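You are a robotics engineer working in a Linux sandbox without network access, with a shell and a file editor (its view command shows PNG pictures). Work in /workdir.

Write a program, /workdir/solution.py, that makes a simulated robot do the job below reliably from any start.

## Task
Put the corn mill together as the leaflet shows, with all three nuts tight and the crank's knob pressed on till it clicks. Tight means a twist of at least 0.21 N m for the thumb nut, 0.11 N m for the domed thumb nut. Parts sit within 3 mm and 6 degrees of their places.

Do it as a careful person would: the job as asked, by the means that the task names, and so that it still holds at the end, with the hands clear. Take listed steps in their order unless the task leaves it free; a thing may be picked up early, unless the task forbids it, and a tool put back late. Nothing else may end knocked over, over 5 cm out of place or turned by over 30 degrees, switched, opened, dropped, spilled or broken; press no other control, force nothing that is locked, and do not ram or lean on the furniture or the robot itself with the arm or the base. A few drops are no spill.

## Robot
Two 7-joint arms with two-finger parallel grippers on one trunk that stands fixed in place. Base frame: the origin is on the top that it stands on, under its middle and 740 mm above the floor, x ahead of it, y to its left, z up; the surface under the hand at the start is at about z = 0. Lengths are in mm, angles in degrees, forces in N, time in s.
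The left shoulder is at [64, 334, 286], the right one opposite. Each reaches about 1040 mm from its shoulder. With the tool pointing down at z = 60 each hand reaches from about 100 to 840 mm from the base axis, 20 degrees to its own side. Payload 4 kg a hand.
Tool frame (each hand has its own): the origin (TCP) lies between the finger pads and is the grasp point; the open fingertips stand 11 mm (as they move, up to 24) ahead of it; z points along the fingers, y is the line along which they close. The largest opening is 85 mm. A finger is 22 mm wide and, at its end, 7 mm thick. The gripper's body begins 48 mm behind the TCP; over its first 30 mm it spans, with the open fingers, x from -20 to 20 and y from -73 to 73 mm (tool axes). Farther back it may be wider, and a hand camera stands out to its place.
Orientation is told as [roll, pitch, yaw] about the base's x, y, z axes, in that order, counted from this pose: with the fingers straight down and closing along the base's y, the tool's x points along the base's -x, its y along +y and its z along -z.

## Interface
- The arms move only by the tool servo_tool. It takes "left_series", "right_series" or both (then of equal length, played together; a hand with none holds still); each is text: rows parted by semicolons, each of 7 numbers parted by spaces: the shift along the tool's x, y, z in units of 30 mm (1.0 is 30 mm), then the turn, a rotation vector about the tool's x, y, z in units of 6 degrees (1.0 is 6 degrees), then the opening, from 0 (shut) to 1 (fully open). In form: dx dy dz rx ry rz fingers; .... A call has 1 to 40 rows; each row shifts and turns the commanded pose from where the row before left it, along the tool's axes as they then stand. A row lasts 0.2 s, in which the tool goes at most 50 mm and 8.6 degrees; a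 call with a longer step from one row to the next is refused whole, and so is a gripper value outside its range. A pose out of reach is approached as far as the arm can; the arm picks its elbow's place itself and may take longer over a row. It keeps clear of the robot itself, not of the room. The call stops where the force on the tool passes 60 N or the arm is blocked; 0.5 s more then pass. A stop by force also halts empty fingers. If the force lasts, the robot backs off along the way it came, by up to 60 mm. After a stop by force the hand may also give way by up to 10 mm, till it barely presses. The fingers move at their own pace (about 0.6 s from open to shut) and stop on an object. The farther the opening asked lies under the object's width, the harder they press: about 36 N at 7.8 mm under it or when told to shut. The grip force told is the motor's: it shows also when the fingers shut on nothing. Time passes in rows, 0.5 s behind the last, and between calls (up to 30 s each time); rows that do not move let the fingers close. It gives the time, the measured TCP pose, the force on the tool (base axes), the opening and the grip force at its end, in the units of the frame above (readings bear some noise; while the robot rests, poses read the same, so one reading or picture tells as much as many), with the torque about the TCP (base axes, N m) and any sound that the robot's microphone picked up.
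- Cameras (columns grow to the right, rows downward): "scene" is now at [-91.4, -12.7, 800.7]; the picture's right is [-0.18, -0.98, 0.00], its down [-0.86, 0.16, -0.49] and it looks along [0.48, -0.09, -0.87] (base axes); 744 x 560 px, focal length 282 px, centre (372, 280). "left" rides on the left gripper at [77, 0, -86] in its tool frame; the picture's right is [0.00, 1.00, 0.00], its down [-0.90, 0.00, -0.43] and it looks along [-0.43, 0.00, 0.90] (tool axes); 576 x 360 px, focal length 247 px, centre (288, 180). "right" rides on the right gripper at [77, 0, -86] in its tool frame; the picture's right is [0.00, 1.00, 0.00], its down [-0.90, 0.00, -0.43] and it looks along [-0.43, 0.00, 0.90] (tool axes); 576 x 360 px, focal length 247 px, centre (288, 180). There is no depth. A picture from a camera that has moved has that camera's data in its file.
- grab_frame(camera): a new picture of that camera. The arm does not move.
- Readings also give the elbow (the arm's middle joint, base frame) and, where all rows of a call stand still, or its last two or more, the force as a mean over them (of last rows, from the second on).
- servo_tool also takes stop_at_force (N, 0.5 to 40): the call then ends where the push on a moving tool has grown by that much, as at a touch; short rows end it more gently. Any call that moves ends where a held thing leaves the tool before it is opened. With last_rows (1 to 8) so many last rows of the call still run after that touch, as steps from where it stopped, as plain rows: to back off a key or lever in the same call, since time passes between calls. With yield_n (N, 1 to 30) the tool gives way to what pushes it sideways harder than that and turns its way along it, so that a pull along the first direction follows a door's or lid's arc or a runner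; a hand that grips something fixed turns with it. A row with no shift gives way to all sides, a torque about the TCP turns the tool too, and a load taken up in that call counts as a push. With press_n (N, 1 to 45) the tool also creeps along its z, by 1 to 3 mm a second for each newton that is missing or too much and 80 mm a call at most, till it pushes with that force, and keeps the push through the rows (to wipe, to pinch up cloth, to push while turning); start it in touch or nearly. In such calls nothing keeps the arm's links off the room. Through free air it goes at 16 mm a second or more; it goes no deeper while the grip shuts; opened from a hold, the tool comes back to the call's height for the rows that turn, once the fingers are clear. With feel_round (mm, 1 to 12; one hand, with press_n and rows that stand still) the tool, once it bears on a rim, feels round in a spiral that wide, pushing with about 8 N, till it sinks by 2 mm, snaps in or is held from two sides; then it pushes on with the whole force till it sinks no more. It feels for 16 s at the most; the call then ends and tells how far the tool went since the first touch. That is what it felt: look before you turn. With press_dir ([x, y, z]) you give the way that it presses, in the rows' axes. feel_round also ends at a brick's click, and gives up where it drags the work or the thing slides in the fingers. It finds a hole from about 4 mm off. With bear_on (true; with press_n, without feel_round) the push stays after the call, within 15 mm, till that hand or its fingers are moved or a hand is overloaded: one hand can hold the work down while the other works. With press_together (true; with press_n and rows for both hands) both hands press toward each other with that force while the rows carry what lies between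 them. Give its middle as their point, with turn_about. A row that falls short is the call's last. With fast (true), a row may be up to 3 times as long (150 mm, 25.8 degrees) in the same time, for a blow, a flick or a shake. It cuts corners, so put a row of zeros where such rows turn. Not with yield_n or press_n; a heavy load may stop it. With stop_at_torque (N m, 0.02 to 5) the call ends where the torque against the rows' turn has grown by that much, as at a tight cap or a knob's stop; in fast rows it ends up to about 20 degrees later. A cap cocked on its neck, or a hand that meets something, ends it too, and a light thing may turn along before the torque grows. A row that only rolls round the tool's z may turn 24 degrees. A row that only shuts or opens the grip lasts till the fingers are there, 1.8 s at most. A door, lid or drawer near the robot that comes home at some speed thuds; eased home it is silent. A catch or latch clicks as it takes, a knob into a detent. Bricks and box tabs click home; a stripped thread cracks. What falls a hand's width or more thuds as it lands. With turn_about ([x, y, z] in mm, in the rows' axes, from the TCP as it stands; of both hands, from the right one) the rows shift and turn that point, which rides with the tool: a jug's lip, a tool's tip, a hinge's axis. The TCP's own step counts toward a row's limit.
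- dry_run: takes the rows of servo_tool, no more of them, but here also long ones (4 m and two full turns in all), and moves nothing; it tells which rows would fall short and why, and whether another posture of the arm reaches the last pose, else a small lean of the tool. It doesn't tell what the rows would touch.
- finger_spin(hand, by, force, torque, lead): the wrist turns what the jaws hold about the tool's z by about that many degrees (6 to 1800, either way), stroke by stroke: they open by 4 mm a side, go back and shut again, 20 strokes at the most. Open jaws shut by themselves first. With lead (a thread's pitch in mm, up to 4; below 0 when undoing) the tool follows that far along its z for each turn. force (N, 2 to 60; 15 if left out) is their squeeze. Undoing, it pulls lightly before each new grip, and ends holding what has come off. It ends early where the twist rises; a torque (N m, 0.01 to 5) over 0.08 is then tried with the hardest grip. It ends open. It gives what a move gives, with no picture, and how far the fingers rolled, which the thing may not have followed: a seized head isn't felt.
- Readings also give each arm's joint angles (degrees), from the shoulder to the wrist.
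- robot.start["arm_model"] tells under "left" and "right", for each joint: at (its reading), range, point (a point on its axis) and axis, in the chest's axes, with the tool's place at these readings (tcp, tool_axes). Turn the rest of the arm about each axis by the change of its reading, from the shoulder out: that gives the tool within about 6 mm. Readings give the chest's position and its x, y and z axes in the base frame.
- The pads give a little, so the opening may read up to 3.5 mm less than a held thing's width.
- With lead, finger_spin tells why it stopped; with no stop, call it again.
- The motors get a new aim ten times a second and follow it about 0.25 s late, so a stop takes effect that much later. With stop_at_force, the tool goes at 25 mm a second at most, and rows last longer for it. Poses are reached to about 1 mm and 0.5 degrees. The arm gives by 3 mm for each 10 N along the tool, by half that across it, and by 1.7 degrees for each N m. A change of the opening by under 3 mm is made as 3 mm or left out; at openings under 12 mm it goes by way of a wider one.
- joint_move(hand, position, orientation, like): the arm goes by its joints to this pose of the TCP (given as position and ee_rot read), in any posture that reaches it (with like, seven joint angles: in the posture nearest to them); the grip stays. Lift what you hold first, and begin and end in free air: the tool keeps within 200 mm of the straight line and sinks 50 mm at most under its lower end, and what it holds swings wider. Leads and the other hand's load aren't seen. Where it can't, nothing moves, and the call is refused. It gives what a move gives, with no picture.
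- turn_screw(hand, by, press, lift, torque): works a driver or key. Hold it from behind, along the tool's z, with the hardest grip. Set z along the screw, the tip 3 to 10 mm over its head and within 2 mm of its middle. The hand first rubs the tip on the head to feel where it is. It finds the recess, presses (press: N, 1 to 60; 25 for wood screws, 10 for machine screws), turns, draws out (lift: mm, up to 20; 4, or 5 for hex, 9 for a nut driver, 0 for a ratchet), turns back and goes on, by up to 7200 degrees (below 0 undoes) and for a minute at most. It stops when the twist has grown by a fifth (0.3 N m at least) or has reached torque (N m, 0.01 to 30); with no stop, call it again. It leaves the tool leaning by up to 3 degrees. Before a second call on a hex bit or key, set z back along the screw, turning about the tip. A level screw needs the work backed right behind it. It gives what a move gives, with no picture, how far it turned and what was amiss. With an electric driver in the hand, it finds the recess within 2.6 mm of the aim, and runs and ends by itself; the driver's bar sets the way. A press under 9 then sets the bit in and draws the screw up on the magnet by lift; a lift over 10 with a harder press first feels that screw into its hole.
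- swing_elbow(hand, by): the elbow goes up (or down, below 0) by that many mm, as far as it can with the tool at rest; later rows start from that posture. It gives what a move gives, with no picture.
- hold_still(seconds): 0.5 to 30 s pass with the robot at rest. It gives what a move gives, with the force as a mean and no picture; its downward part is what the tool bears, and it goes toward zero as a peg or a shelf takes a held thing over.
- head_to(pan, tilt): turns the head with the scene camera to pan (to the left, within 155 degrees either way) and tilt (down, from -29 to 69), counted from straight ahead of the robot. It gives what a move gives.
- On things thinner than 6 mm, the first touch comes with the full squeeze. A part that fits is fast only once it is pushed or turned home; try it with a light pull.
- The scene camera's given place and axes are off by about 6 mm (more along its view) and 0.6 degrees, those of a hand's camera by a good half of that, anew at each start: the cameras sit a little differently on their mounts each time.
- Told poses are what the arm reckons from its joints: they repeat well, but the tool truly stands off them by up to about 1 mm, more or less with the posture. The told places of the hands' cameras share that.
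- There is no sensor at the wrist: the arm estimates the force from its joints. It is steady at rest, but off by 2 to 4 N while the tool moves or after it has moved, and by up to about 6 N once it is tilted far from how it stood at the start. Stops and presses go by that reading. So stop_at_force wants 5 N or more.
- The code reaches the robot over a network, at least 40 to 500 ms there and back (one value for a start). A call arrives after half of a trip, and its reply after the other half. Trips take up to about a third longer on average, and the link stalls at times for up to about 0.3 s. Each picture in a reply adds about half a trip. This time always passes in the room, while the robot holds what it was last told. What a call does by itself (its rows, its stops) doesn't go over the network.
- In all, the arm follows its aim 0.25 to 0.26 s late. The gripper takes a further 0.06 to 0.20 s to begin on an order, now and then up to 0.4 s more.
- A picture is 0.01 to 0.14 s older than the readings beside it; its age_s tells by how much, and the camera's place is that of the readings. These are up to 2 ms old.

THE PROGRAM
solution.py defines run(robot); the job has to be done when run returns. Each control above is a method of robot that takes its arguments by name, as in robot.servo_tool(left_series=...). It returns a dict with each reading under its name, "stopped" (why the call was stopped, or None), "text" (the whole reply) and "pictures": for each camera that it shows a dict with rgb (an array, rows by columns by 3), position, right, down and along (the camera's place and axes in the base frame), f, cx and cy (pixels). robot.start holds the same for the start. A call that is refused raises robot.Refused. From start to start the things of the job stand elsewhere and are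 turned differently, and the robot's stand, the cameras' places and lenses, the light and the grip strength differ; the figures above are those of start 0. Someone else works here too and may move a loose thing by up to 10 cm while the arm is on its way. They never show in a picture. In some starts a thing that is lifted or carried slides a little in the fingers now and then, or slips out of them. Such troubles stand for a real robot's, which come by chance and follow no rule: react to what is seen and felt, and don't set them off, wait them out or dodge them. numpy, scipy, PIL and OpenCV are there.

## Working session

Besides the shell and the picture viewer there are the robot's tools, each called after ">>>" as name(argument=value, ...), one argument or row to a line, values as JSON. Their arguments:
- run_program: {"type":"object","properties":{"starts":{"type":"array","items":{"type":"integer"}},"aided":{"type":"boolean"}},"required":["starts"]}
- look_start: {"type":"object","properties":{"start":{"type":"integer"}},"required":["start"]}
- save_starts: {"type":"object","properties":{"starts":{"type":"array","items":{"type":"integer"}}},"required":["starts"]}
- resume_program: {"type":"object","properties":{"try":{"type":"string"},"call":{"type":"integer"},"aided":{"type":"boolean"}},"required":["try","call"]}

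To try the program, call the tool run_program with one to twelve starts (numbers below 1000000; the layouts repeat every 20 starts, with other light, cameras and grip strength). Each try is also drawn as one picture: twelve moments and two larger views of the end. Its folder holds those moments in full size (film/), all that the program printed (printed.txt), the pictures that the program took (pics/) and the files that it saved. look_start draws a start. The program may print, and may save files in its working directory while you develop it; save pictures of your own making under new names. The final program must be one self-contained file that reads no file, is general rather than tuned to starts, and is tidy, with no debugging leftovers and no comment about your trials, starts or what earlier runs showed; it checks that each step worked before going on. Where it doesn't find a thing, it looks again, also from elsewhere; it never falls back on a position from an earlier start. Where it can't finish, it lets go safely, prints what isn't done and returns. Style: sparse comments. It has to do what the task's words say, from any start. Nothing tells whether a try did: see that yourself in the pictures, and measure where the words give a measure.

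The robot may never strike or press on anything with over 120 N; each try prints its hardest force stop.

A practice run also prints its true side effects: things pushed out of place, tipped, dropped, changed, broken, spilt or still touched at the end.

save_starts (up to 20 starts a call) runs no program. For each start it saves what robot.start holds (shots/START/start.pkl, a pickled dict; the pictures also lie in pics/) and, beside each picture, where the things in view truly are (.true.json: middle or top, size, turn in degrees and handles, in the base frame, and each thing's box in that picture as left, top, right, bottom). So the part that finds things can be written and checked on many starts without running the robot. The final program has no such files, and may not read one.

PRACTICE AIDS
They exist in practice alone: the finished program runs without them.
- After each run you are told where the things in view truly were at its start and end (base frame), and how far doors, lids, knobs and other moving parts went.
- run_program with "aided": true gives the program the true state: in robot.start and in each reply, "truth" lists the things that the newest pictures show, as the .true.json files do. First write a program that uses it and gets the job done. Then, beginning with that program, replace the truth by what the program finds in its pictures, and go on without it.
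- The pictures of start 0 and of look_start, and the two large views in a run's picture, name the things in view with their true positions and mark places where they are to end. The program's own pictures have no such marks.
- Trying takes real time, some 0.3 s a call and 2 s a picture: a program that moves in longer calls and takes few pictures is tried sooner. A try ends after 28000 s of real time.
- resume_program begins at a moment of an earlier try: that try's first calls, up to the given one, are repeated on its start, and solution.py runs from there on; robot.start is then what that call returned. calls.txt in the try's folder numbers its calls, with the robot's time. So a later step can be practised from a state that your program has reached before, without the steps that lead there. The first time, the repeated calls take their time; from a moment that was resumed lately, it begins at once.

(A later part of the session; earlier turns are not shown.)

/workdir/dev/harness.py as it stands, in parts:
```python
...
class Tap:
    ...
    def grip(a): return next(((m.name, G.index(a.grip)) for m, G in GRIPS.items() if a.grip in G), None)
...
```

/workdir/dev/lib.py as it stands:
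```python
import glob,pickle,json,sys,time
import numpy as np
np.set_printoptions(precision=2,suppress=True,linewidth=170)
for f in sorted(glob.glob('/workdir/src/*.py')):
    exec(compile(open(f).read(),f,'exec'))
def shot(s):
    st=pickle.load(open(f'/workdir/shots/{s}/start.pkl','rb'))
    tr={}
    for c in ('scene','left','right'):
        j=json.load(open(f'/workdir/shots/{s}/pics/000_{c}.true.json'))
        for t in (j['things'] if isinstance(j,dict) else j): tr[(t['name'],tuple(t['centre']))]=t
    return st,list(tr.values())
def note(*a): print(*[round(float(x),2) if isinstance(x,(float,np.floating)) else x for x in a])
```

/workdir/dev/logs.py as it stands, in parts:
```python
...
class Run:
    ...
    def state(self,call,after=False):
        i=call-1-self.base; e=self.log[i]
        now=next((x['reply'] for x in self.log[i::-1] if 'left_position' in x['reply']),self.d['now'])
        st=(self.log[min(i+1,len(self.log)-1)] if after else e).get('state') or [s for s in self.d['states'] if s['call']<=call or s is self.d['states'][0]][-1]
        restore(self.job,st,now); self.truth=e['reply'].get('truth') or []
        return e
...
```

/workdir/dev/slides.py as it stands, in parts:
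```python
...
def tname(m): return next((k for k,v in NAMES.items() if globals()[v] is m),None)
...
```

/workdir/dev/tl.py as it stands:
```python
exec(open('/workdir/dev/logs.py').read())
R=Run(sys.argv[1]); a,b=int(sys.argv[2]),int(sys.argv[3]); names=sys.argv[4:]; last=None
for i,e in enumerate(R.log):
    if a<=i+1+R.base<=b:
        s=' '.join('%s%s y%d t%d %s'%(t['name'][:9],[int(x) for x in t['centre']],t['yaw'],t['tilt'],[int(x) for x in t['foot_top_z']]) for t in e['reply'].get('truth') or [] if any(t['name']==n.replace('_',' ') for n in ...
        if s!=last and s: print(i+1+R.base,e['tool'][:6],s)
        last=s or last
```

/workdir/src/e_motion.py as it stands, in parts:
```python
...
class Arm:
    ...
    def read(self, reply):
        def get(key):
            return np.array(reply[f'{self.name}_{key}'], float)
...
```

```bash
cd /workdir; grep -n "TROUBLE\|=== step" runs/015_start0/notes.txt | tail -12; awk '/=== step 9/,0' runs/015_start0/notes.txt | cut -c1-220 | head -90
```

```text
132:[208 515s] === step 6
147:[229 560s] === step 7
162:[252 608s] === step 8
178:[275 657s] === step 9
188:[286 680s] TROUBLE the thumb nut slipped out of the fingers
200:[299 707s] TROUBLE the fingers missed the thumb nut
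212:[312 736s] TROUBLE the fingers missed the thumb nut
224:[325 766s] TROUBLE the fingers missed the thumb nut
236:[338 795s] TROUBLE the fingers missed the thumb nut
247:[351 824s] TROUBLE the fingers missed the thumb nut
251:[355 834s] TROUBLE no grip suits the thumb nut
259:[364 857s] TROUBLE the fingers missed the thumb nut
[275 657s] === step 9
[275 657s] set aside thumb nut [213.18 102.93   0.  ]
[275 657s] reach for thumb nut right 45 19.75
[278 667s] confirm thumb nut 0.79 1.0 [-2.2  -0.05  0.  ] 0.0
[278 667s] rivals [0.57 0.27]
[280 670s] confirm thumb nut 0.74 1.0 [-0.18  0.66  0.  ] -0.0
[280 670s] glance thumb nut 0.79 1.0
[280 670s] glance setting ring 0.72 0.87
[283 675s] gripped 29.7 29.2 35.8 [-1.1  2.5 -0.5]
[286 680s]    >> joint_move heard: thud | stopped (right hand): the held thing left the tool; the commanded pose is now the measured one
[286 680s] TROUBLE the thumb nut slipped out of the fingers
[290 686s] swept 99 1 0.0
[290 686s] found thumb nut 0.68 [ 161.95 -369.09    7.4 ] 1.0 [(0.47, 'thumb nut', 7), (0.5, 'thumb nut', 2)]
[290 686s] still lost []
[290 686s] set aside thumb nut [213.18 102.93   0.  ]
[290 686s] reach for thumb nut right 45 18.57
[293 697s] confirm thumb nut 0.45 1.0 [0.44 0.5  0.  ] 0.0
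[293 697s] rivals [0.23 0.23]
[295 700s] confirm thumb nut 0.46 1.0 [3.68 0.21 0.  ] 0.0
[295 700s] glance thumb nut 0.4 1.0
[295 700s] glance setting ring 0.78 1.0
[298 705s] gripped 0.0 29.2 26.1 [-1.1  0.6  0.9]
[299 707s] TROUBLE the fingers missed the thumb nut
[303 716s] swept 96 1 0.0
[303 716s] found thumb nut 0.68 [ 155.77 -365.89    7.4 ] 1.0 [(0.54, 'thumb nut', 2), (0.46, 'thumb nut', 9)]
[303 716s] still lost []
[303 716s] set aside thumb nut [213.18 102.93   0.  ]
[303 716s] reach for thumb nut right 45 23.15
[306 727s] confirm thumb nut 0.46 1.0 [0.58 0.18 0.  ] 0.0
[306 727s] rivals [0.27 0.23]
[308 730s] confirm thumb nut 0.47 1.0 [ 2.98 -0.23  0.  ] 0.0
[308 730s] glance thumb nut 0.42 1.0
[308 730s] glance setting ring 0.74 1.0
[311 735s] gripped 0.0 29.2 28.9 [-1.  -0.4  0.2]
[312 736s] TROUBLE the fingers missed the thumb nut
[316 746s] swept 96 1 0.0
[316 746s] found thumb nut 0.67 [ 148.57 -364.99    7.4 ] 1.0 [(0.53, 'thumb nut', 2), (0.47, 'thumb nut', 7)]
[316 746s] still lost []
[316 746s] set aside thumb nut [213.18 102.93   0.  ]
[316 746s] reach for thumb nut right 45 30.39
[319 757s] confirm thumb nut 0.45 1.0 [0.28 1.29 0.  ] 0.0
[319 757s] rivals [0.24 0.24]
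[321 759s] confirm thumb nut 0.43 1.0 [ 3.56 -0.46  0.  ] 0.0
[321 759s] glance thumb nut 0.41 1.0
[321 759s] glance setting ring 0.65 1.0
[324 764s] gripped 0.0 29.2 29.3 [-1.1  1.1  0.7]
[325 766s] TROUBLE the fingers missed the thumb nut
[329 776s] swept 97 1 0.0
[329 776s] found thumb nut 0.68 [ 139.63 -362.22    7.4 ] 1.0 [(0.56, 'thumb nut', 2), (0.49, 'thumb nut', 7)]
[329 776s] still lost []
[329 776s] set aside thumb nut [213.18 102.93   0.  ]
[329 776s] reach for thumb nut right 45 35.89
[332 786s] confirm thumb nut 0.44 1.0 [0.09 0.74 0.  ] 0.0
[332 786s] rivals [0.27 0.21]
[334 789s] confirm thumb nut 0.43 1.0 [ 2.72 -0.36  0.  ] 0.0
[334 789s] glance thumb nut 0.43 1.0
[334 789s] glance setting ring 0.67 1.0
[337 794s] gripped 0.0 29.2 25.8 [-0.3  1.1  2.1]
[338 795s] TROUBLE the fingers missed the thumb nut
[342 805s] swept 99 1 0.0
[342 805s] found thumb nut 0.64 [ 131.29 -359.46    7.4 ] 1.0 [(0.56, 'thumb nut', 2), (0.49, 'thumb nut', 7)]
[342 805s] still lost []
[342 805s] set aside thumb nut [213.18 102.93   0.  ]
[342 805s] reach for thumb nut right 45 39.47
[345 815s] confirm thumb nut 0.4 1.0 [ 0.19 -1.27  0.  ] -0.0
[345 815s] rivals [0.4  0.24]
[347 818s] confirm thumb nut 0.45 1.0 [ 2.34 -1.3   0.  ] 0.0
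[347 818s] glance thumb nut 0.41 1.0
[350 823s] gripped 0.0 29.2 25.9 [0.8 0.7 1.7]
[351 824s] TROUBLE the fingers missed the thumb nut
[355 834s] swept 99 1 0.0
[355 834s] found thumb nut 0.68 [ 127.75 -353.96    7.4 ] 1.0 [(0.55, 'thumb nut', 2), (0.4, 'thumb nut', 9)]
[355 834s] still lost []
[355 834s] TROUBLE no grip suits the thumb nut
[355 834s] set aside thumb nut [213.18 102.93   0.  ]
[355 834s] reach for thumb nut right 45 31.16
[358 847s] confirm thumb nut 0.5 1.0 [-0.12  0.26  0.  ] 0.0
[358 847s] rivals [0.27 0.27]
[360 850s] confirm thumb nut 0.43 1.0 [ 2.95 -1.85  0.  ] -0.0
[360 850s] glance thumb nut 0.49 1.0
[363 856s] gripped 0.0 29.2 25.8 [-0.9  0.4  1.3]
[364 857s] TROUBLE the fingers missed the thumb nut
[364 857s] FAILED 9
[365 858s] === end
```

```bash
cd /workdir && export OMP_NUM_THREADS=1 OPENBLAS_NUM_THREADS=1; python dev/tl.py 015_start0 278 313 thumb_nut; cat dev/data.py; python - <<'EOF'
exec(open('/workdir/dev/logs.py').read())
R=Run('015_start0')
print(R.log[294]['reply']['truth'])
EOF
```

```text
278 grab_f thumb nut[154, -329, 8] y38 t0 [0, 15] thumb nut[258, -463, 8] y-56 t0 [0, 15]
284 servo_ thumb nut[154, -329, 37] y38 t0 [30, 45] thumb nut[258, -463, 8] y-56 t0 [0, 15]
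285 servo_ thumb nut[154, -329, 102] y40 t0 [95, 110] thumb nut[258, -463, 8] y-56 t0 [0, 15]
286 joint_ thumb nut[160, -368, 8] y-101 t180 [0, 15] thumb nut[258, -463, 8] y-56 t0 [0, 15]
298 servo_ thumb nut[154, -365, 8] y-93 t180 [0, 15] thumb nut[258, -463, 8] y-56 t0 [0, 15]
311 servo_ thumb nut[146, -363, 8] y-102 t180 [0, 15] thumb nut[258, -463, 8] y-56 t0 [0, 15]
exec(open('/workdir/dev/lib.py').read())
NAMES={'corn mill case':'CASE','meal drawer':'DRAWER','ring burr':'RING_BURR','spindle':'SPINDLE','cone burr':'CONE_BURR','hopper':'HOPPER','sleeve':'SLEEVE','bridge':'BRIDGE','brass bush':'BUSH','thumb nut':'THUMB_NUT','setting ring':'SETTING_RING','crank':'CRANK','domed thumb nut':'DOMED_NUT','crank knob':'KNOB','leaflet':'LEAFLET'}
def true_pose(t):
    n=t['name']; c=np.array(t['centre'],float)
    T=shift(c[0],c[1],0)@turn(Z,t['yaw'])
    if n=='spindle': T=raised(T,8)
    if n=='crank': T=T@shift(-40)
    if n=='crank knob': T=shift(*c)@turn(Z,t['yaw'])@turn(Y,-t['tilt'])@shift(z=-22.5)
    return T
class Fake: pass
NOM=shift(77,0,-86)@turn(Y,-25.5)@turn(Z,90)
def load_run(name):
    d=pickle.load(open(f'/workdir/runs/{name}/log.pkl','rb'))
    r=Fake(); r.start=d['start']; room=Room(d['table']); arms=[Arm(r,n,room) for n in ('left','right')]
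    views=[]; truth={}
    for e in [dict(truth=d['start'].get('truth'))]+d['log']:
        for t in e['truth'] or []:
            if t['name'] in NAMES: truth.setdefault((t['name'],round(t['centre'][0]),round(t['centre'][1])),t)
    for e in d['log']:
        for i,a in enumerate(arms):
            a.q=e['q'][i]; a.gap=e['gap'][i] if isinstance(e.get('gap'),list) else 85.3
        arm={'left':arms[0],'right':arms[1]}.get(e['hand'])
        if arm: arm.T=e['T']; arm.camera=NOM
        v=room.view(e['pic'],arm); v.told=v.T; v.tag=e.get('tag',''); v.tool=e['T']; v.hand=e['hand']; views.append(v)
    things=[]
    for t in truth.values():
        if any(o.t['name']==t['name'] and np.linalg.norm(np.array(o.t['centre'])-t['centre'])<10 for o in things): continue
        th=Thing(globals()[NAMES[t['name']]],true_pose(t)); th.t=t; things.append(th)
        if t['name']=='spindle':
            h=Thing(HOLDER,raised(th.T,-8)); h.t=dict(t,name='holder'); things.append(h)
    return room,views,things
def overlay(view,outlines,box=None,size=480,gamma=.75):
    px=np.vstack([o.pixels() for o in outlines]) if outlines else np.array([[0,0],view.size])
    lo,hi=(px.min(0)-8,px.max(0)+8) if box is None else map(np.array,box)
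    c=(lo+hi)/2; k=size/(hi-lo).max(); sg=-1 if view.T[2,1]>0 else 1
    M=np.array([[sg*k,0,size/2-sg*k*c[0]],[0,sg*k,size/2-sg*k*c[1]]])
    im=cv2.warpAffine((255*(view.rgb/255)**gamma).astype('u1'),M,(size,size),flags=cv2.INTER_CUBIC)
    for o in outlines:
        for p in o.pixels()@M[:,:2].T+M[:,2]: cv2.circle(im,tuple(np.rint(p*16).astype(int)),16,(0,255,255),-1,cv2.LINE_AA,4)
    return im
def label(im,t): cv2.putText(im,t,(3,14),0,.45,(255,255,0)); return im
sys.path.insert(0,'/workdir/dev'); from grid import tile
def seek_o(o,R=8,step=1.):
    g=np.array([(x,y,0) for x in np.arange(-R,R+.1,step) for y in np.arange(-R,R+.1,step)])
    s=o.rough_scores(o.thing.T,g); o.thing.T=shift(*g[s.argmax()])@o.thing.T
def load_cal(run):
    room,views,things=load_run(run)
    for a in room.arms:
        vs=[v for v in views if v.arm is a]
        if vs: calibrate(a,vs[:2])
        for v in vs: v.T=v.tool@a.camera
    return room,views,things
[{'name': 'corn mill case', 'centre': [357.0, -110.0, 88.0], 'size': [216.0, 136.0, 176.0], 'yaw': 163.0, 'tilt': 0, 'foot_top_z': [0.0, 176.0]}, {'name': 'meal drawer', 'centre': [364.0, -90.0, 34.0], 'size': [92.0, 131.0, 44.0], 'yaw': 163.0, 'tilt': 0, 'foot_top_z': [12.0, 56.0]}, {'name': 'ring burr', 'centre': [357.0, -111.0, 87.0], 'size': [56.0, 56.0, 26.0], 'yaw': 169.0, 'tilt': 0, 'foot_top_z': [74.0, 100.0]}, {'name': 'spindle', 'centre': [357.0, -111.0, 137.0], 'size': [18.0, 18.0, 152.0], 'yaw': 165.0, 'tilt': 0, 'foot_top_z': [61.0, 213.0]}, {'name': 'cone burr', 'centre': [356.0, -111.0, 100.0], 'size': [38.0, 38.0, 32.0], 'yaw': 40.0, 'tilt': 0, 'foot_top_z': [84.0, 116.0]}, {'name': 'hopper', 'centre': [356.0, -111.0, 121.0], 'size': [106.0, 106.0, 57.0], 'yaw': -12.0, 'tilt': 0, 'foot_top_z': [93.0, 150.0]}, {'name': 'bridge',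 'centre': [357.0, -111.0, 156.0], 'size': [210.0, 32.0, 12.0], 'yaw': -17.0, 'tilt': 0, 'foot_top_z': [150.0, 162.0]}, {'name': 'brass bush', 'centre': [357.0, -111.0, 162.0], 'size': [27.0, 27.0, 24.0], 'yaw': 56.0, 'tilt': 0, 'foot_top_z': [150.0, 174.0]}, {'name': 'setting ring', 'centre': [133.0, -428.0, 8.0], 'size': [34.0, 34.0, 16.0], 'yaw': 69.0, 'tilt': 0, 'foot_top_z': [0.0, 16.0]}, {'name': 'crank', 'centre': [320.0, -362.0, 16.0], 'size': [103.0, 23.0, 32.0], 'yaw': 149.0, 'tilt': 0, 'foot_top_z': [0.0, 32.0]}, {'name': 'sleeve', 'centre': [272.0, -85.0, 112.0], 'size': [20.0, 19.0, 76.0], 'yaw': 161.0, 'tilt': 0, 'foot_top_z': [74.0, 150.0]}, {'name': 'sleeve', 'centre': [441.0, -136.0, 112.0], 'size': [20.0, 19.0, 76.0], 'yaw': 138.0, 'tilt': 0, 'foot_top_z': [74.0, 150.0]}, {'name': 'thumb nut', 'centre': [160.0, -368.0, 8.0], 'size': [30.0, 30.0, 15.0], 'yaw': -101.0, 'tilt': 180, 'foot_top_z': [0.0, 15.0]}, {'name': 'thumb nut', 'centre': [258.0, -463.0, 8.0], 'size': [30.0, 30.0, 15.0], 'yaw': -56.0, 'tilt': 0, 'foot_top_z': [0.0, 15.0]}, {'name': 'domed thumb nut', 'centre': [211.0, -593.0, 10.0], 'size': [25.0, 25.0, 19.0], 'yaw': -108.0, 'tilt': 0, 'foot_top_z': [0.0, 19.0]}, {'name': 'crank knob', 'centre': [253.0, -253.0, 15.0], 'size': [32.0, 32.0, 45.0], 'yaw': -2.0, 'tilt': 83, 'foot_top_z': [-4.0, 34.0]}]
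```

```bash
cd /workdir && awk '/=== step 8/,0' runs/015_start5/notes.txt | cut -c1-220 | head -50; awk '/=== step 13/,0' runs/015_start2/notes.txt | cut -c1-220 | head -50;  awk '/=== step 2/,0' runs/015_start7/notes.txt | cut -c1-220 | head -40
```

```text
[230 488s] === step 8
[230 488s] reach for bush right 15 7.23
[234 500s] confirm bush 0.73 1.0 [0.03 0.17 0.  ] 0.0
[234 500s] rivals [0.48 0.29]
[236 502s] confirm bush 0.65 1.0 [-0.13  0.11  0.  ] -0.0
[236 502s] glance bush 0.73 1.0
[239 506s] gripped 26.7 27 28.2 [ 2.8 -1.9  0.4]
[243 517s]    >> joint_move heard: thud | stopped (right hand): the held thing left the tool; the commanded pose is now the measured one
[243 517s] TROUBLE the bush slipped out of the fingers
[247 523s] swept 106 1 1.0
[247 523s] found bush 0.45 [ 480.17 -245.28   11.35] -1.0 [(0.36, 'bush', 2), (0.33, 'bush', 4)]
[247 523s] still lost []
[247 523s] set aside bush [ 504.5  -366.51    8.18]
[247 523s] reach for bush left -130 47.37
[251 537s] confirm bush 0.54 1.0 [0.65 0.32 0.  ] 0.0
[251 537s] rivals []
[253 539s] confirm bush 0.54 1.0 [ 0.24 -0.42  0.  ] -0.0
[253 539s] glance bush 0.54 1.0
[256 544s]    >> servo_tool stopped in row 1 (left hand): the held thing left the tool; the comman
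[256 544s] gripped 0.0 27 20.6 [ 1.3 -3.6 -0.4]
[257 545s] TROUBLE the fingers missed the bush
[261 561s] swept 103 1 3.0
[261 561s] found bush 0.57 [ 491.69 -244.58   11.85] 1.0 [(0.56, 'bush', 1), (0.39, 'bush', 2)]
[261 561s] still lost []
[261 561s] reach for bush right 0 1.68
[264 572s] confirm bush 0.49 1.0 [0.46 0.6  0.  ] -0.0
[264 572s] rivals [0.34 0.33]
[266 574s] confirm bush 0.46 1.0 [-0.09  0.62  0.  ] 0.0
[266 574s] glance bush 0.49 1.0
[266 574s] glance thumb nut 0.61 1.0
[269 578s] gripped 18.0 27 27.6 [ 0.  -1.1  0.6]
[270 579s] TROUBLE the fingers missed the bush
[274 588s] swept 105 1 4.5
[274 588s] found bush 0.43 [ 491.78 -244.99   11.35] -1.0 [(0.38, 'bush', 6), (0.34, 'bush', 6)]
[274 588s] still lost []
[274 588s] set aside bush [ 504.5  -366.51    8.18]
[274 588s] reach for bush left -130 51.38
[278 602s] confirm bush 0.56 1.0 [0.5  0.25 0.  ] 0.0
[278 602s] rivals []
[280 604s] confirm bush 0.58 1.0 [ 1.17 -0.05  0.  ] -0.0
[280 604s] glance bush 0.55 1.0
[283 608s] gripped 23.5 27 27.2 [-0.8 -6.1  0.5]
[284 610s] TROUBLE the fingers missed the bush
[288 624s] swept 106 1 5.5
[288 624s] found bush 0.45 [ 494.17 -244.05   11.35] -1.0 [(0.38, 'bush', 5), (0.37, 'bush', 2)]
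[288 624s] still lost []
[288 624s] set aside bush [ 504.5  -366.51    8.18]
[288 624s] reach for bush left -130 55.38
[291 634s] confirm bush 0.59 1.0 [ 0.47 -0.41  0.  ] -0.0
[291 634s] rivals []
[442 1281s] === step 13
[446 1292s] confirm case 0.81 0.36 [ 0.57 -0.76  0.  ] -0.02
[446 1292s] crank 0.68 0.07 0.68
[446 1292s] fork right 20.87 45
[446 1292s] set aside domed nut [231.11 -97.26   0.  ]
[446 1292s] reach for domed nut right 45 19.11
[450 1307s] confirm domed nut 0.72 1.0 [-0.53 -0.54  0.  ] 0.0
[450 1307s] rivals []
[452 1310s] confirm domed nut 0.67 1.0 [-0.07  0.18  0.  ] 0.0
[452 1310s] glance knob 0.72 1.0
[452 1310s] glance domed nut 0.72 1.0
[455 1315s]    >> servo_tool stopped in row 1 (right hand): the held thing left the tool; the comma
[455 1315s] gripped 0.0 24.9 23.0 [ 0.1 -0.5 -0.2]
[456 1316s] TROUBLE the fingers missed the domed nut
[460 1326s] swept 96 1 0.0
[460 1326s] found domed nut 0.71 [ 122.48 -390.57    9.55] 1.0 [(0.55, 'domed nut', 6), (0.52, 'domed nut', 158)]
[460 1326s] still lost []
[462 1332s] confirm case 0.82 0.36 [-0.28 -0.46  0.  ] -0.03
[462 1332s] crank 0.68 0.16 0.69
[462 1332s] fork right 20.88 45
[462 1332s] set aside domed nut [231.11 -97.26   0.  ]
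[462 1332s] reach for domed nut right 45 34.21
[466 1346s] confirm domed nut 0.71 1.0 [-0.28  1.08  0.  ] 0.0
[466 1346s] rivals []
[468 1348s] confirm domed nut 0.64 1.0 [0.56 0.4  0.  ] -0.0
[468 1348s] glance knob 0.72 1.0
[468 1348s] glance domed nut 0.72 1.0
[471 1354s]    >> servo_tool stopped in row 1 (right hand): the held thing left the tool; the comma
[471 1354s] gripped 0.0 24.9 22.4 [-0.6 -0.5  1.7]
[472 1355s] TROUBLE the fingers missed the domed nut
[476 1366s] swept 90 1 0.0
[476 1366s] found domed nut 0.46 [  18.25 -321.96   12.4 ] 0.0 [(0.42, 'domed nut', 25), (0.36, 'domed nut', 27)]
[476 1366s] still lost []
[478 1372s] confirm case 0.79 0.36 [1.44 0.16 0.  ] 0.01
[478 1372s] crank 0.58 -0.4 0.64
[478 1372s] fork right 20.86 45
[478 1372s] TROUBLE no grip suits the domed nut
[480 1376s] confirm case 0.81 0.36 [0.03 0.22 0.  ] 0.01
[480 1376s] crank 0.59 -0.41 0.65
[480 1376s] fork right 20.85 45
[480 1376s] TROUBLE no grip suits the domed nut
[482 1380s] confirm case 0.81 0.36 [-0.1   0.12  0.  ] 0.0
[482 1380s] crank 0.59 -0.41 0.65
[482 1380s] fork right 20.85 45
[482 1380s] TROUBLE no grip suits the domed nut
[484 1384s] confirm case 0.81 0.36 [-0.01  0.07  0.  ] 0.01
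[484 1384s] crank 0.59 -0.42 0.66
[484 1384s] fork right 20.85 45
[484 1384s] TROUBLE no grip suits the domed nut
[486 1388s] confirm case 0.81 0.36 [0.03 0.03 0.  ] 0.0
[135 376s] === step 2
[135 376s] reach for spindle right 0 13.96
[141 393s] confirm spindle holder 0.79 0.95 [-0.24  0.28  0.  ] 0.16
[143 395s] confirm spindle holder 0.79 0.95 [-0.02  0.23  0.  ] -0.14
[143 395s] glance sleeve 0.71 1.0
[143 395s] glance sleeve 0.82 0.8
[143 395s] glance spindle holder 0.79 0.95
[146 403s] gripped 9.9 9.8 27.3 [-1.2 -1.   0.4]
[148 406s]    >> servo_tool stopped in row 3 (right hand): the held thing left the tool; the comma
[148 406s] TROUBLE the spindle slipped out of the fingers
[153 418s] swept 103 1 0.0
[153 418s] still lost ['spindle']
[160 436s] swept 370 3 7.75
[160 436s] still lost ['spindle']
[185 544s] swept 982 8 55.12
[186 557s] still lost ['spindle']
[186 557s] swept 96 0 96.0
[188 587s] still lost ['spindle']
[201 626s] swept 364 5 48.25
[202 637s] still lost ['spindle']
[202 637s] TROUBLE the spindle is not to be found
[204 656s] swept 103 1 3.0
[204 656s] still lost ['spindle']
[208 664s] swept 370 2 14.0
[214 684s] still lost ['spindle']
[231 742s] swept 1092 6 54.5
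[236 769s] still lost ['spindle']
[241 789s] swept 86 2 28.0
[245 801s] still lost ['spindle']
[258 848s] swept 440 4 66.5
[268 890s] still lost ['spindle']
[268 890s] TROUBLE the spindle is not to be found
[271 904s] swept 103 1 0.0
[271 904s] still lost ['spindle']
[279 925s] swept 370 3 4.0
[282 951s] still lost ['spindle']
[296 986s] swept 982 7 50.38
[297 994s] still lost ['spindle']
[297 994s] swept 97 0 97.0
[303 1025s] still lost ['spindle']
```

```bash
cd /workdir && export OMP_NUM_THREADS=1 OPENBLAS_NUM_THREADS=1; cat > dev/drops.py <<'EOF'
exec(open('/workdir/dev/slides.py').read().split("if __name__")[0])
for name in sys.argv[1:]:
    R=Run(name)
    for i,e in enumerate(R.log):
        r=e['reply']; 
        if 'left the tool' in (r.get('stopped') or '') or 'thud' in str(r.get('heard','')):
            R.state(i+1); arm=next((a for a in R.job.arms if a.load),None)
            if not arm: print(name,i+1,'no load',r.get('heard')); continue
            th=arm.load; g=max(j for j in range(i) if R.log[j]['state'] and not any(b==arm.name for _,_,b,_ in R.log[j]['state']['things']))
            t0=R.log[g]['reply'].get('time')
            after=None
            for j in range(i,min(i+25,len(R.log))):
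                c=[t for t in R.log[j]['reply'].get('truth') or [] if t['name']==tname(th.model)]
                if c and j>i+2: after=c; break
            print(name,i+1,th.name,'tilt',arm.grip and arm.grip.tilt,e['tool'],'%.1fs after grip'%(r['time']-t0),'from',R.log[i-1]['reply'].get(arm.name+'_position'),'to',r[arm.name+'_position'],r.get('heard'),[(t['centre'],t['tilt']) for t in after or []])
EOF
python dev/drops.py 015_start0 015_start2 015_start5 015_start7 015_start8 015_start9 015_start13 015_start14 015_start15 015_start18 014_start0 014_start1 014_start2 014_start3 014_start6 014_start7
```

```text
015_start0 286 thumb nut tilt 45 joint_move 5.4s after grip from [168.7, -337.8, 122.3] to [203.0, -344.8, 138.4] thud [([160.0, -368.0, 8.0], 180), ([258.0, -463.0, 8.0], 0)]
015_start2 68 drawer tilt 20 servo_tool 12.7s after grip from None to [211.7, 131.8, 110.6] None [([255.0, 107.0, 25.0], 4)]
015_start2 166 cone burr tilt 30 servo_tool 3.0s after grip from [578.2, 456.7, 75.7] to [579.1, 456.8, 140.3] None [([581.0, 458.0, 16.0], 0)]
015_start2 455 no load None
015_start2 471 no load None
015_start5 243 bush tilt 15 joint_move 11.1s after grip from [410.2, -341.8, 396.3] to [415.0, -221.1, 351.5] thud [([480.0, -245.0, 12.0], 180)]
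015_start5 256 no load None
015_start7 148 spindle tilt 0 servo_tool 3.1s after grip from [7.3, 159.4, 156.2] to [7.4, 160.2, 221.6] None [([8.0, 159.0, 84.0], 0)]
015_start9 90 ring burr tilt 30 servo_tool 3.5s after grip from [682.2, 339.9, 63.6] to [682.4, 340.2, 127.9] None [([693.0, 317.0, 13.0], 0)]
015_start9 222 sleeve tilt 0 joint_move 92.2s after grip from [404.3, -15.8, 309.5] to [321.4, -158.1, 221.9] thud [([458.0, 362.0, 38.0], 0), ([226.0, -120.0, 10.0], 90)]
015_start9 278 sleeve tilt 0 joint_move 6.0s after grip from [458.6, 362.4, 167.6] to [468.9, 266.1, 227.8] thud [([471.0, 278.0, 38.0], 0), ([398.0, -12.0, 112.0], 0)]
015_start18 341 thumb nut tilt 0 servo_tool 1.3s after grip from [460.3, -383.3, 26.5] to [460.1, -382.9, 56.8] None [([396.0, -137.0, 170.0], 0), ([460.0, -386.0, 8.0], 0)]
014_start0 476 domed nut tilt 0 servo_tool 3.9s after grip from [211.0, -592.8, 57.4] to [211.0, -592.4, 122.1] None [([167.0, -513.0, 10.0], 0)]
014_start6 414 domed nut tilt 0 joint_move 23.2s after grip from [209.6, 329.2, 432.0] to [360.0, 221.7, 369.3] thud [([405.0, 286.0, 10.0], 0)]
014_start7 392 setting ring tilt 0 joint_move 7.4s after grip from [394.5, -506.4, 120.9] to [409.8, -157.1, 229.7] thud [([388.0, -215.0, 8.0], 180)]
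```

```bash
cd /workdir && export OMP_NUM_THREADS=1 OPENBLAS_NUM_THREADS=1; python dev/tl.py 015_start5 236 331 brass_bush; python dev/tl.py 015_start2 448 492 domed_thumb_nut; cat runs/015_start5/printed.txt | tail -3; for s in 8 9 13 14 15 18; do echo == $s; grep -h "pin \|top \|press knob\|forked\|crank \|snap" runs/015_start$s/notes.txt | grep -v "found\|glance\|confirm\|in hand" | cut -c1-150; done
```

```text
236 grab_f brass bus[634, -272, 12] y115 t0 [0, 24]
240 servo_ brass bus[634, -272, 42] y115 t0 [30, 54]
241 servo_ brass bus[633, -271, 107] y115 t0 [95, 119]
242 joint_ brass bus[410, -343, 368] y124 t15 [352, 384]
243 joint_ brass bus[480, -245, 12] y-46 t180 [0, 24]
269 servo_ brass bus[491, -244, 12] y-68 t180 [0, 24]
283 servo_ brass bus[493, -245, 12] y-60 t179 [0, 24]
284 servo_ brass bus[493, -244, 12] y-60 t180 [0, 24]
296 servo_ brass bus[507, -244, 12] y-64 t180 [0, 24]
325 servo_ brass bus[518, -248, 12] y-74 t180 [0, 24]
448 joint_ domed thu[151, -384, 10] y-11 t0 [0, 19]
455 servo_ domed thu[123, -390, 10] y-131 t0 [0, 19]
471 servo_ domed thu[81, -389, 10] y-10 t0 [0, 19]
bush: the fingers missed the bush
FAILED 8
end
== 8
[315 733s]    >> finger_spin fingers rolled: 990.0 | strokes: 6
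[315 733s] spin 4.06 [0.8  0.6  3.69] 45.2 [-0.3  0.5 -0.4] [-0.08  0.27  0.06]
[318 795s]    >> finger_spin fingers rolled: 720.0 | strokes: 5
[318 795s] spin 1.56 [ 1.3  -0.1   1.79] 44.4 [ 0.1  0.6 -0.7] [-0.28  0.14  0.21]
[321 849s]    >> finger_spin fingers rolled: 476.0 | strokes: 5 | stopped: the twist at the wrist rose to the torque asked for
[321 849s] spin 0 [ 1.9   0.5  -0.91] 44.4 [ 0.7 -0.5 -1.1] [0.14 0.32 0.02]
[327 858s] top thumb nut [-0.05 -0.04  1.28] [-0.8  2.3  6.4]
[370 1018s]    >> finger_spin fingers rolled: 890.0 | strokes: 6
[370 1018s] spin 4.41 [-0.1   0.9   5.09] 44.4 [ 0.7  0.8 -0.3] [-0.06  0.27  0.04]
[373 1092s]    >> finger_spin fingers rolled: 900.0 | strokes: 6
[373 1092s] spin 1.28 [-0.1   0.5   1.89] 44.4 [ 0.4  0.3 -2.1] [-0.07  0.22 -0.02]
[376 1143s]    >> finger_spin fingers rolled: 389.0 | strokes: 5 | stopped: the twist at the wrist rose to the torque asked for
[376 1143s] spin 0 [ 0.    0.7  -1.31] 44.4 [-0.5  0.6 -0.3] [0.03 0.18 0.1 ]
[382 1152s] top thumb nut [0.19 0.56 1.08] [-0.7  1.3  4.2]
[407 1194s] crank yaw 0
[407 1194s] reach for crank left 0 1.16
[426 1232s] let go crank [ 0.49  0.32 -0.58] [-0.8  0.   7.7]
[433 1245s] crank 0.46 0.58 0.53
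[449 1280s] forked 21.6
[458 1356s]    >> finger_spin fingers rolled: 870.0 | strokes: 6
[458 1356s] spin 3.58 [0.6 0.4 4.5] 37.6 [-0.1 -0.2 -1.1] [0.14 0.29 0.18]
[461 1429s]    >> finger_spin fingers rolled: 900.0 | strokes: 6
[461 1429s] spin 1.08 [0.6 0.  0.9] 37.6 [ 0.8 -0.6 -1.9] [0.11 0.27 0.27]
[464 1481s]    >> finger_spin fingers rolled: 406.0 | strokes: 5 | stopped: the twist at the wrist rose to the torque asked for
[464 1481s] spin 0 [ 1.5 -0.1 -0.9] 37.2 [ 0.5 -0.7 -1.4] [ 0.22 -0.02  0.07]
[470 1490s] top domed nut [ 0.92 -0.67  0.68] [-1.3  1.4  4.7]
[479 1508s] crank 0.18 1.56 0.48
[520 1589s] pin [0. 0.] stopped in row 15 (left hand): the force on the tool changed by as muc [-0.17 -0.71  1.3 ] [ 0.  -0.5 -0.3]
[532 1614s] top knob [-0.1  -0.47 -1.6 ] [ 0.5 -1.4  3.8]
[533 1616s] press knob 10 [ 0.63 -2.52 65.48] [ 1.  -2.6  9.9]
[534 1618s]    >> servo_tool heard: snap
[534 1618s] press knob 16 [ 1.43 -4.22 63.58] [ 0.2 -3.7 15.6]
== 9
[369 972s]    >> finger_spin fingers rolled: 990.0 | strokes: 6
[369 972s] spin 4.06 [-0.3  -0.6   3.99] 43.9 [-1.3 -0.3 -0.9] [ 0.06 -0.34 -0.08]
[372 1046s]    >> finger_spin fingers rolled: 900.0 | strokes: 6
[372 1046s] spin 0.94 [-0.5  -0.8   1.29] 44.5 [-1.7 -0.4  0.3] [ 0.08 -0.39  0.02]
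[375 1087s]    >> finger_spin fingers rolled: 296.0 | strokes: 4 | stopped: the twist at the wrist rose to the torque asked for
[375 1087s] spin 0 [ 0.1  -0.1  -0.11] 44.5 [-1.8 -1.6  1.9] [ 0.26 -0.23 -0.03]
[381 1098s] top thumb nut [ 0.18 -0.19  0.88] [-3.3 -0.3  5.5]
[403 1199s]    >> finger_spin fingers rolled: 880.0 | strokes: 6
[403 1199s] spin 4.44 [-0.3   0.3   5.49] 44.5 [-0.4 -1.4  2. ] [ 0.25 -0.16 -0.1 ]
[406 1274s]    >> finger_spin fingers rolled: 900.0 | strokes: 6
[406 1274s] spin 1.32 [-0.7   0.6   1.49] 44.5 [-1.4  1.1  1.9] [-0.05 -0.27 -0.04]
[409 1327s]    >> finger_spin fingers rolled: 399.0 | strokes: 5 | stopped: the twist at the wrist rose to the torque asked for
[409 1327s] spin 0 [-0.7   0.2  -1.71] 43.9 [-1.1  0.1  0.9] [-0.01 -0.21  0.04]
[415 1337s] top thumb nut [0.55 0.02 0.78] [-1.5 -0.2  4.2]
[439 1384s] crank yaw 0
[439 1384s] reach for crank left 0 1.13
[458 1428s] let go crank [0.22 0.58 1.06] [-2.1 -0.2  7.6]
[465 1440s] crank 0.57 0.42 0.62
[480 1479s] forked 21.6
[489 1556s]    >> finger_spin fingers rolled: 870.0 | strokes: 6
[489 1556s] spin 3.58 [-0.4  0.9  3.6] 37.3 [-1.   0.1  0.9] [-0.01 -0.22 -0.09]
[492 1630s]    >> finger_spin fingers rolled: 900.0 | strokes: 6
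[492 1630s] spin 1.08 [-0.8  0.2  0.9] 36.4 [ 1.3 -1.5  3.3] [ 0.27  0.1  -0.03]
[495 1684s]    >> finger_spin fingers rolled: 406.0 | strokes: 5 | stopped: the twist at the wrist rose to the torque asked for
[495 1684s] spin 0 [ 0.9  0.6 -0.2] 36.7 [ 0.4 -0.5  3.2] [ 0.04 -0.07 -0.01]
[501 1694s] top domed nut [-0.08 -0.43  0.28] [-1.4  0.6  5.4]
[510 1715s] crank 0.43 0.94 0.69
[520 1744s] crank 0.51 0.81 0.7
[577 1900s] pin [0. 0.] stopped in row 16 (left hand): the force on the tool changed by as muc [ 0.24 -1.44 -0.  ] [-1.6  0.2  4.8]
[587 1921s] top knob [ 0.42 -0.36 -0.5 ] [-0.4  2.3  4.5]
[588 1924s] press knob 10 [-0.28 -2.65 66.88] [-0.4  1.6  9.4]
[589 1926s] press knob 16 [-0.08 -3.65 65.28] [-0.4  1.3 15.9]
[590 1929s]    >> servo_tool heard: snap
[590 1929s] press knob 22 [ 0.12 -4.95 63.68] [-1.4 -1.1 21.2]
== 13
[271 623s]    >> finger_spin fingers rolled: 890.0 | strokes: 6
[271 623s] spin 4.41 [0.   0.   5.49] 44.4 [ 0.4 -1.5  0.3] [-0.01 -0.15 -0.04]
[274 696s]    >> finger_spin fingers rolled: 900.0 | strokes: 6
[274 696s] spin 1.28 [0.2  0.4  2.09] 44.4 [-1.2 -2.5  0. ] [ 0.15 -0.53  0.07]
[277 747s]    >> finger_spin fingers rolled: 373.0 | strokes: 5 | stopped: the twist at the wrist rose to the torque asked for
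[277 747s] spin 0 [0.4  0.   0.59] 44.4 [-1.5 -1.7  0.3] [ 0.06 -0.47 -0.08]
[283 756s] top thumb nut [-0.08  0.56  0.98] [-2.3 -0.6  5. ]
[305 852s]    >> finger_spin fingers rolled: 960.0 | strokes: 6
[305 852s] spin 4.17 [-0.1   0.4   3.49] 44.0 [-0.2  0.6  0. ] [ 0.02  0.14 -0.12]
[308 926s]    >> finger_spin fingers rolled: 900.0 | strokes: 6
[308 926s] spin 1.04 [ 0.6   0.4  -0.21] 44.0 [ 1.  -1.2  0.2] [ 0.31  0.32 -0.06]
[311 967s]    >> finger_spin fingers rolled: 296.0 | strokes: 4 | stopped: the twist at the wrist rose to the torque asked for
[311 967s] spin 0.01 [ 0.1   0.8  -1.41] 44.0 [-1.1 -0.6 -1.2] [ 0.14 -0.05 -0.05]
[317 975s] top thumb nut [0.63 0.16 0.98] [-1.  -0.8  5.2]
[340 1012s] crank yaw 0
[340 1012s] reach for crank left -15 8.63
[359 1048s] let go crank [-0.91  0.51 -0.29] [-0.9  2.   6.4]
[366 1058s] crank 0.26 1.44 0.48
[400 1129s] forked 21.6
[410 1207s]    >> finger_spin fingers rolled: 830.0 | strokes: 6
[410 1207s] spin 3.69 [-0.6  0.5  5.1] 37.6 [-0.9 -2.3  1.3] [ 0.37 -0.24 -0.03]
[413 1280s]    >> finger_spin fingers rolled: 900.0 | strokes: 6
[413 1280s] spin 1.19 [0.4 0.  2. ] 36.4 [-1.1 -0.1  1.9] [-0.02 -0.25 -0.07]
[416 1333s]    >> finger_spin fingers rolled: 425.0 | strokes: 5 | stopped: the twist at the wrist rose to the torque asked for
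[416 1333s] spin 0.01 [0.9 0.7 0.8] 36.8 [-1.9 -2.1  1.1] [ 0.23 -0.48 -0.22]
[422 1343s] top domed nut [-0.02  0.22  0.68] [-0.6 -0.3  5.2]
[432 1362s] crank 0.59 0.26 0.6
[489 1481s] pin [0. 0.] stopped in row 17 (right hand): the force on the tool changed by as mu [ 0.72 -0.52 -0.4 ] [1.  0.5 2.6]
[498 1493s] top knob [ 0.59 -0.16 -0.4 ] [ 0.1 -0.4  4.1]
[499 1495s] press knob 10 [-0.03 -2.92 66.18] [-0.4  0.7 10.2]
[500 1498s]    >> servo_tool heard: snap
[500 1498s] press knob 16 [-0.33 -4.52 64.08] [-0.9 -0.8 15.6]
== 14
[317 755s]    >> finger_spin fingers rolled: 950.0 | strokes: 6
[317 755s] spin 4.2 [-0.2  -0.3   5.09] 44.3 [-0.8  1.5 -3.7] [-0.19  0.02 -0.12]
[320 817s]    >> finger_spin fingers rolled: 720.0 | strokes: 5
[320 817s] spin 1.7 [-0.4  -0.2   2.49] 44.3 [-0.4  0.5 -1. ] [ 0.15 -0.05 -0.2 ]
[323 872s]    >> finger_spin fingers rolled: 502.0 | strokes: 5 | stopped: the twist at the wrist rose to the torque asked for
[323 872s] spin 0 [ 0.1  -0.1   0.09] 44.3 [ 0.3 -0.1 -1.4] [ 0.06  0.1  -0.06]
[329 880s] top thumb nut [-0.12  0.32  0.48] [-3.4 -0.4  5.8]
[367 1007s]    >> finger_spin fingers rolled: 990.0 | strokes: 6
[367 1007s] spin 4.06 [ 0.   -0.1   3.29] 44.3 [-0.8  1.5 -1.9] [-0.03 -0.19  0.02]
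[370 1070s]    >> finger_spin fingers rolled: 730.0 | strokes: 5
[370 1070s] spin 1.53 [-0.2   0.    2.39] 44.3 [-0.5  0.  -1. ] [ 0.07 -0.01 -0.09]
[373 1124s]    >> finger_spin fingers rolled: 450.0 | strokes: 5 | stopped: the twist at the wrist rose to the torque asked for
[373 1124s] spin 0 [ 0.6  -0.5  -1.31] 44.3 [0.7 0.  0. ] [ 0.07  0.21 -0.12]
[379 1132s] top thumb nut [-0.53  0.59  0.88] [-2.  -2.1  5.9]
[404 1171s] crank yaw 0
[404 1171s] reach for crank right 15 10.88
[425 1211s] let go crank [ 0.12  0.32 -0.18] [ 0.9 -0.8  6.8]
[432 1220s] crank 0.34 1.18 0.59
[466 1285s] forked 21.6
[476 1364s]    >> finger_spin fingers rolled: 850.0 | strokes: 6
[476 1364s] spin 3.64 [0.5 1.2 3.8] 37.6 [ 2.5 -3.2 -1.7] [ 0.33  0.35 -0.24]
[479 1438s]    >> finger_spin fingers rolled: 900.0 | strokes: 6
[479 1438s] spin 1.14 [0.3 1.6 1.4] 37.6 [ 1.7 -1.6 -3.5] [ 0.2   0.34 -0.11]
[482 1490s]    >> finger_spin fingers rolled: 406.0 | strokes: 5 | stopped: the twist at the wrist rose to the torque asked for
[482 1490s] spin 0.01 [ 0.8  0.8 -0.5] 36.8 [ 1.4 -3.6 -1.5] [ 0.32  0.23 -0.04]
[488 1499s] top domed nut [ 0.03 -0.55  0.28] [-0.3 -2.3  4.5]
[497 1516s] crank 0.37 0.96 0.63
[516 1552s] pin [0. 0.] stopped in row 15 (left hand): the force on the tool changed by as muc [-0.14 -0.07  0.5 ] [ 0.  -2.   0.7]
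[526 1575s] top knob [ 0.91 -0.8  -1.8 ] [ 0.  -0.5  5.2]
[527 1578s] press knob 10 [ 2.6  -2.56 64.88] [-0.3 -0.3 10.3]
[528 1580s]    >> servo_tool heard: snap
[528 1580s] press knob 16 [ 3.8  -3.96 63.38] [ 1.2 -0.4 15.4]
== 15
[321 826s]    >> finger_spin fingers rolled: 910.0 | strokes: 6
[321 826s] spin 4.34 [ 0.2  -0.5   5.29] 44.8 [-1.2 -1.3  0. ] [ 0.23 -0.35 -0.08]
[324 890s]    >> finger_spin fingers rolled: 720.0 | strokes: 5
[324 890s] spin 1.84 [ 0.   -0.2   1.99] 44.8 [-0.7 -1.4  1.1] [ 0.2  -0.37 -0.08]
[327 957s]    >> finger_spin fingers rolled: 553.0 | strokes: 6 | stopped: the twist at the wrist rose to the torque asked for
[327 957s] spin 0 [ 0.6  -0.4   0.19] 44.4 [-0.2 -0.6 -0.2] [ 0.24 -0.35 -0.14]
[333 965s] top thumb nut [-0.37 -0.11  0.68] [-1.1 -4.4  5.4]
[364 1080s]    >> finger_spin fingers rolled: 1010.0 | strokes: 6
[364 1080s] spin 3.99 [0.1  0.4  5.69] 44.4 [ 1.3  0.2 -0.5] [-0.19  0.32  0.09]
[367 1154s]    >> finger_spin fingers rolled: 900.0 | strokes: 6
[367 1154s] spin 0.87 [-0.2   0.2   1.39] 44.4 [-0.2 -2.8 -0.1] [0.3  0.04 0.04]
[370 1194s]    >> finger_spin fingers rolled: 270.0 | strokes: 4 | stopped: the twist at the wrist rose to the torque asked for
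[370 1194s] spin 0 [0.1  0.1  0.49] 44.4 [-0.8  0.5 -0.9] [-0.21  0.    0.23]
[376 1202s] top thumb nut [-0.32  0.27  0.78] [-1.2 -0.2  5. ]
[401 1246s] crank yaw 180
[401 1246s] reach for crank right 0 1.77
[420 1280s] let go crank [0.06 0.18 0.19] [-0.2 -3.3  7.9]
[427 1290s] crank 0.53 0.07 0.53
[442 1325s] forked 21.6
[452 1407s]    >> finger_spin fingers rolled: 860.0 | strokes: 6
[452 1407s] spin 3.61 [1.1 0.4 5.6] 37.2 [ 0.  -1.7 -0.2] [ 0.36 -0.2   0.09]
[455 1471s]    >> finger_spin fingers rolled: 720.0 | strokes: 5
[455 1471s] spin 1.61 [-0.2  0.1  1.1] 37.2 [-0.1 -2.3 -1.1] [ 0.47 -0.18 -0.02]
[458 1539s]    >> finger_spin fingers rolled: 586.0 | strokes: 6 | stopped: the twist at the wrist rose to the torque asked for
[458 1539s] spin 0 [ 0.7  1.4 -0.1] 36.8 [ 0.3 -1.8 -0.5] [ 0.39 -0.05 -0.02]
[464 1548s] top domed nut [0.17 0.38 0.18] [ 0.1 -3.2  5.2]
[474 1568s] crank 0.43 -0.43 0.46
[511 1643s] pin [0. 0.] stopped in row 15 (left hand): the force on the tool changed by as muc [-0.18 -0.17  1.3 ] [ 0.3 -1.   1.6]
[520 1660s] top knob [ 0.39  0.12 -1.2 ] [-0.4 -1.7  4.5]
[521 1663s] press knob 10 [ 4.44 -0.57 65.98] [-1.  -0.3  9.1]
[522 1665s] press knob 16 [ 5.54 -1.37 64.48] [-1.1 -0.1 15.2]
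[523 1668s]    >> servo_tool heard: snap
[523 1668s] press knob 22 [ 6.34 -1.07 62.88] [ 0.4  1.1 20.9]
== 18
[318 733s]    >> finger_spin fingers rolled: 970.0 | strokes: 6
[318 733s] spin 4.13 [0.4  0.4  5.29] 44.7 [ 2.5  0.2 -0.2] [-0.27  0.09 -0.1 ]
[321 794s]    >> finger_spin fingers rolled: 720.0 | strokes: 5
[321 794s] spin 1.63 [0.8  0.   1.69] 44.7 [1.1 0.7 0.6] [-0.31 -0.02 -0.15]
[324 849s]    >> finger_spin fingers rolled: 502.0 | strokes: 5 | stopped: the twist at the wrist rose to the torque asked for
[324 849s] spin 0 [2.   0.2  0.09] 45.1 [ 0.7 -1.2 -0.1] [ 0.04  0.   -0.01]
[330 857s] top thumb nut [-0.28 -0.03  0.48] [0.2 0.7 6. ]
[367 976s]    >> finger_spin fingers rolled: 960.0 | strokes: 6
[367 976s] spin 4.17 [0.6  0.5  3.49] 44.1 [ 1.2 -0.3  0.3] [ 0.2   0.24 -0.06]
[370 1049s]    >> finger_spin fingers rolled: 900.0 | strokes: 6
[370 1049s] spin 1.04 [-0.5   0.    1.39] 44.3 [-0.2  0.7  0.2] [ 0.05 -0.03  0.15]
[373 1090s]    >> finger_spin fingers rolled: 321.0 | strokes: 4 | stopped: the twist at the wrist rose to the torque asked for
[373 1090s] spin 0 [-0.3   0.6  -1.11] 44.1 [1.  0.1 0.6] [0.07 0.21 0.02]
[379 1100s] top thumb nut [0.02 0.15 0.58] [-0.7 -1.1  6.2]
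[404 1142s] crank yaw 0
[404 1142s] reach for crank right 0 1.41
[423 1174s] let go crank [-0.45  0.11 -0.09] [-1.3  0.1  6.6]
[431 1186s] crank 0.37 0.68 0.47
[449 1231s] forked 21.6
[458 1307s]    >> finger_spin fingers rolled: 860.0 | strokes: 6
[458 1307s] spin 3.61 [0.4 0.5 4.4] 37.2 [1.4 0.  0.6] [-0.21  0.04 -0.11]
[461 1381s]    >> finger_spin fingers rolled: 900.0 | strokes: 6
[461 1381s] spin 1.11 [-0.5  0.   1.8] 37.2 [ 2.8 -0.8  1.6] [-0.04  0.41 -0.03]
[464 1433s]    >> finger_spin fingers rolled: 406.0 | strokes: 5 | stopped: the twist at the wrist rose to the torque asked for
[464 1433s] spin 0 [ 0.4 -0.3  0.1] 36.8 [2.1 0.3 0.3] [-0.23  0.15 -0.02]
[470 1441s] top domed nut [ 0.38 -0.06 -0.22] [2.1 0.5 5.3]
[479 1458s] crank 0.64 0.38 0.7
[537 1574s] pin [0. 0.] stopped in row 14 (right hand): the force on the tool changed by as mu [ 0.7  -0.85  3.7 ] [2.  2.7 1.4]
[546 1587s] top knob [ 0.56 -0.25 -0.4 ] [2.  1.2 4.7]
[547 1590s] press knob 10 [ 0.06 -3.1  65.88] [0.9 0.4 9.1]
[548 1592s]    >> servo_tool heard: snap
[548 1592s] press knob 16 [ 1.16 -4.7  64.18] [ 0.4 -1.4 15.9]
```

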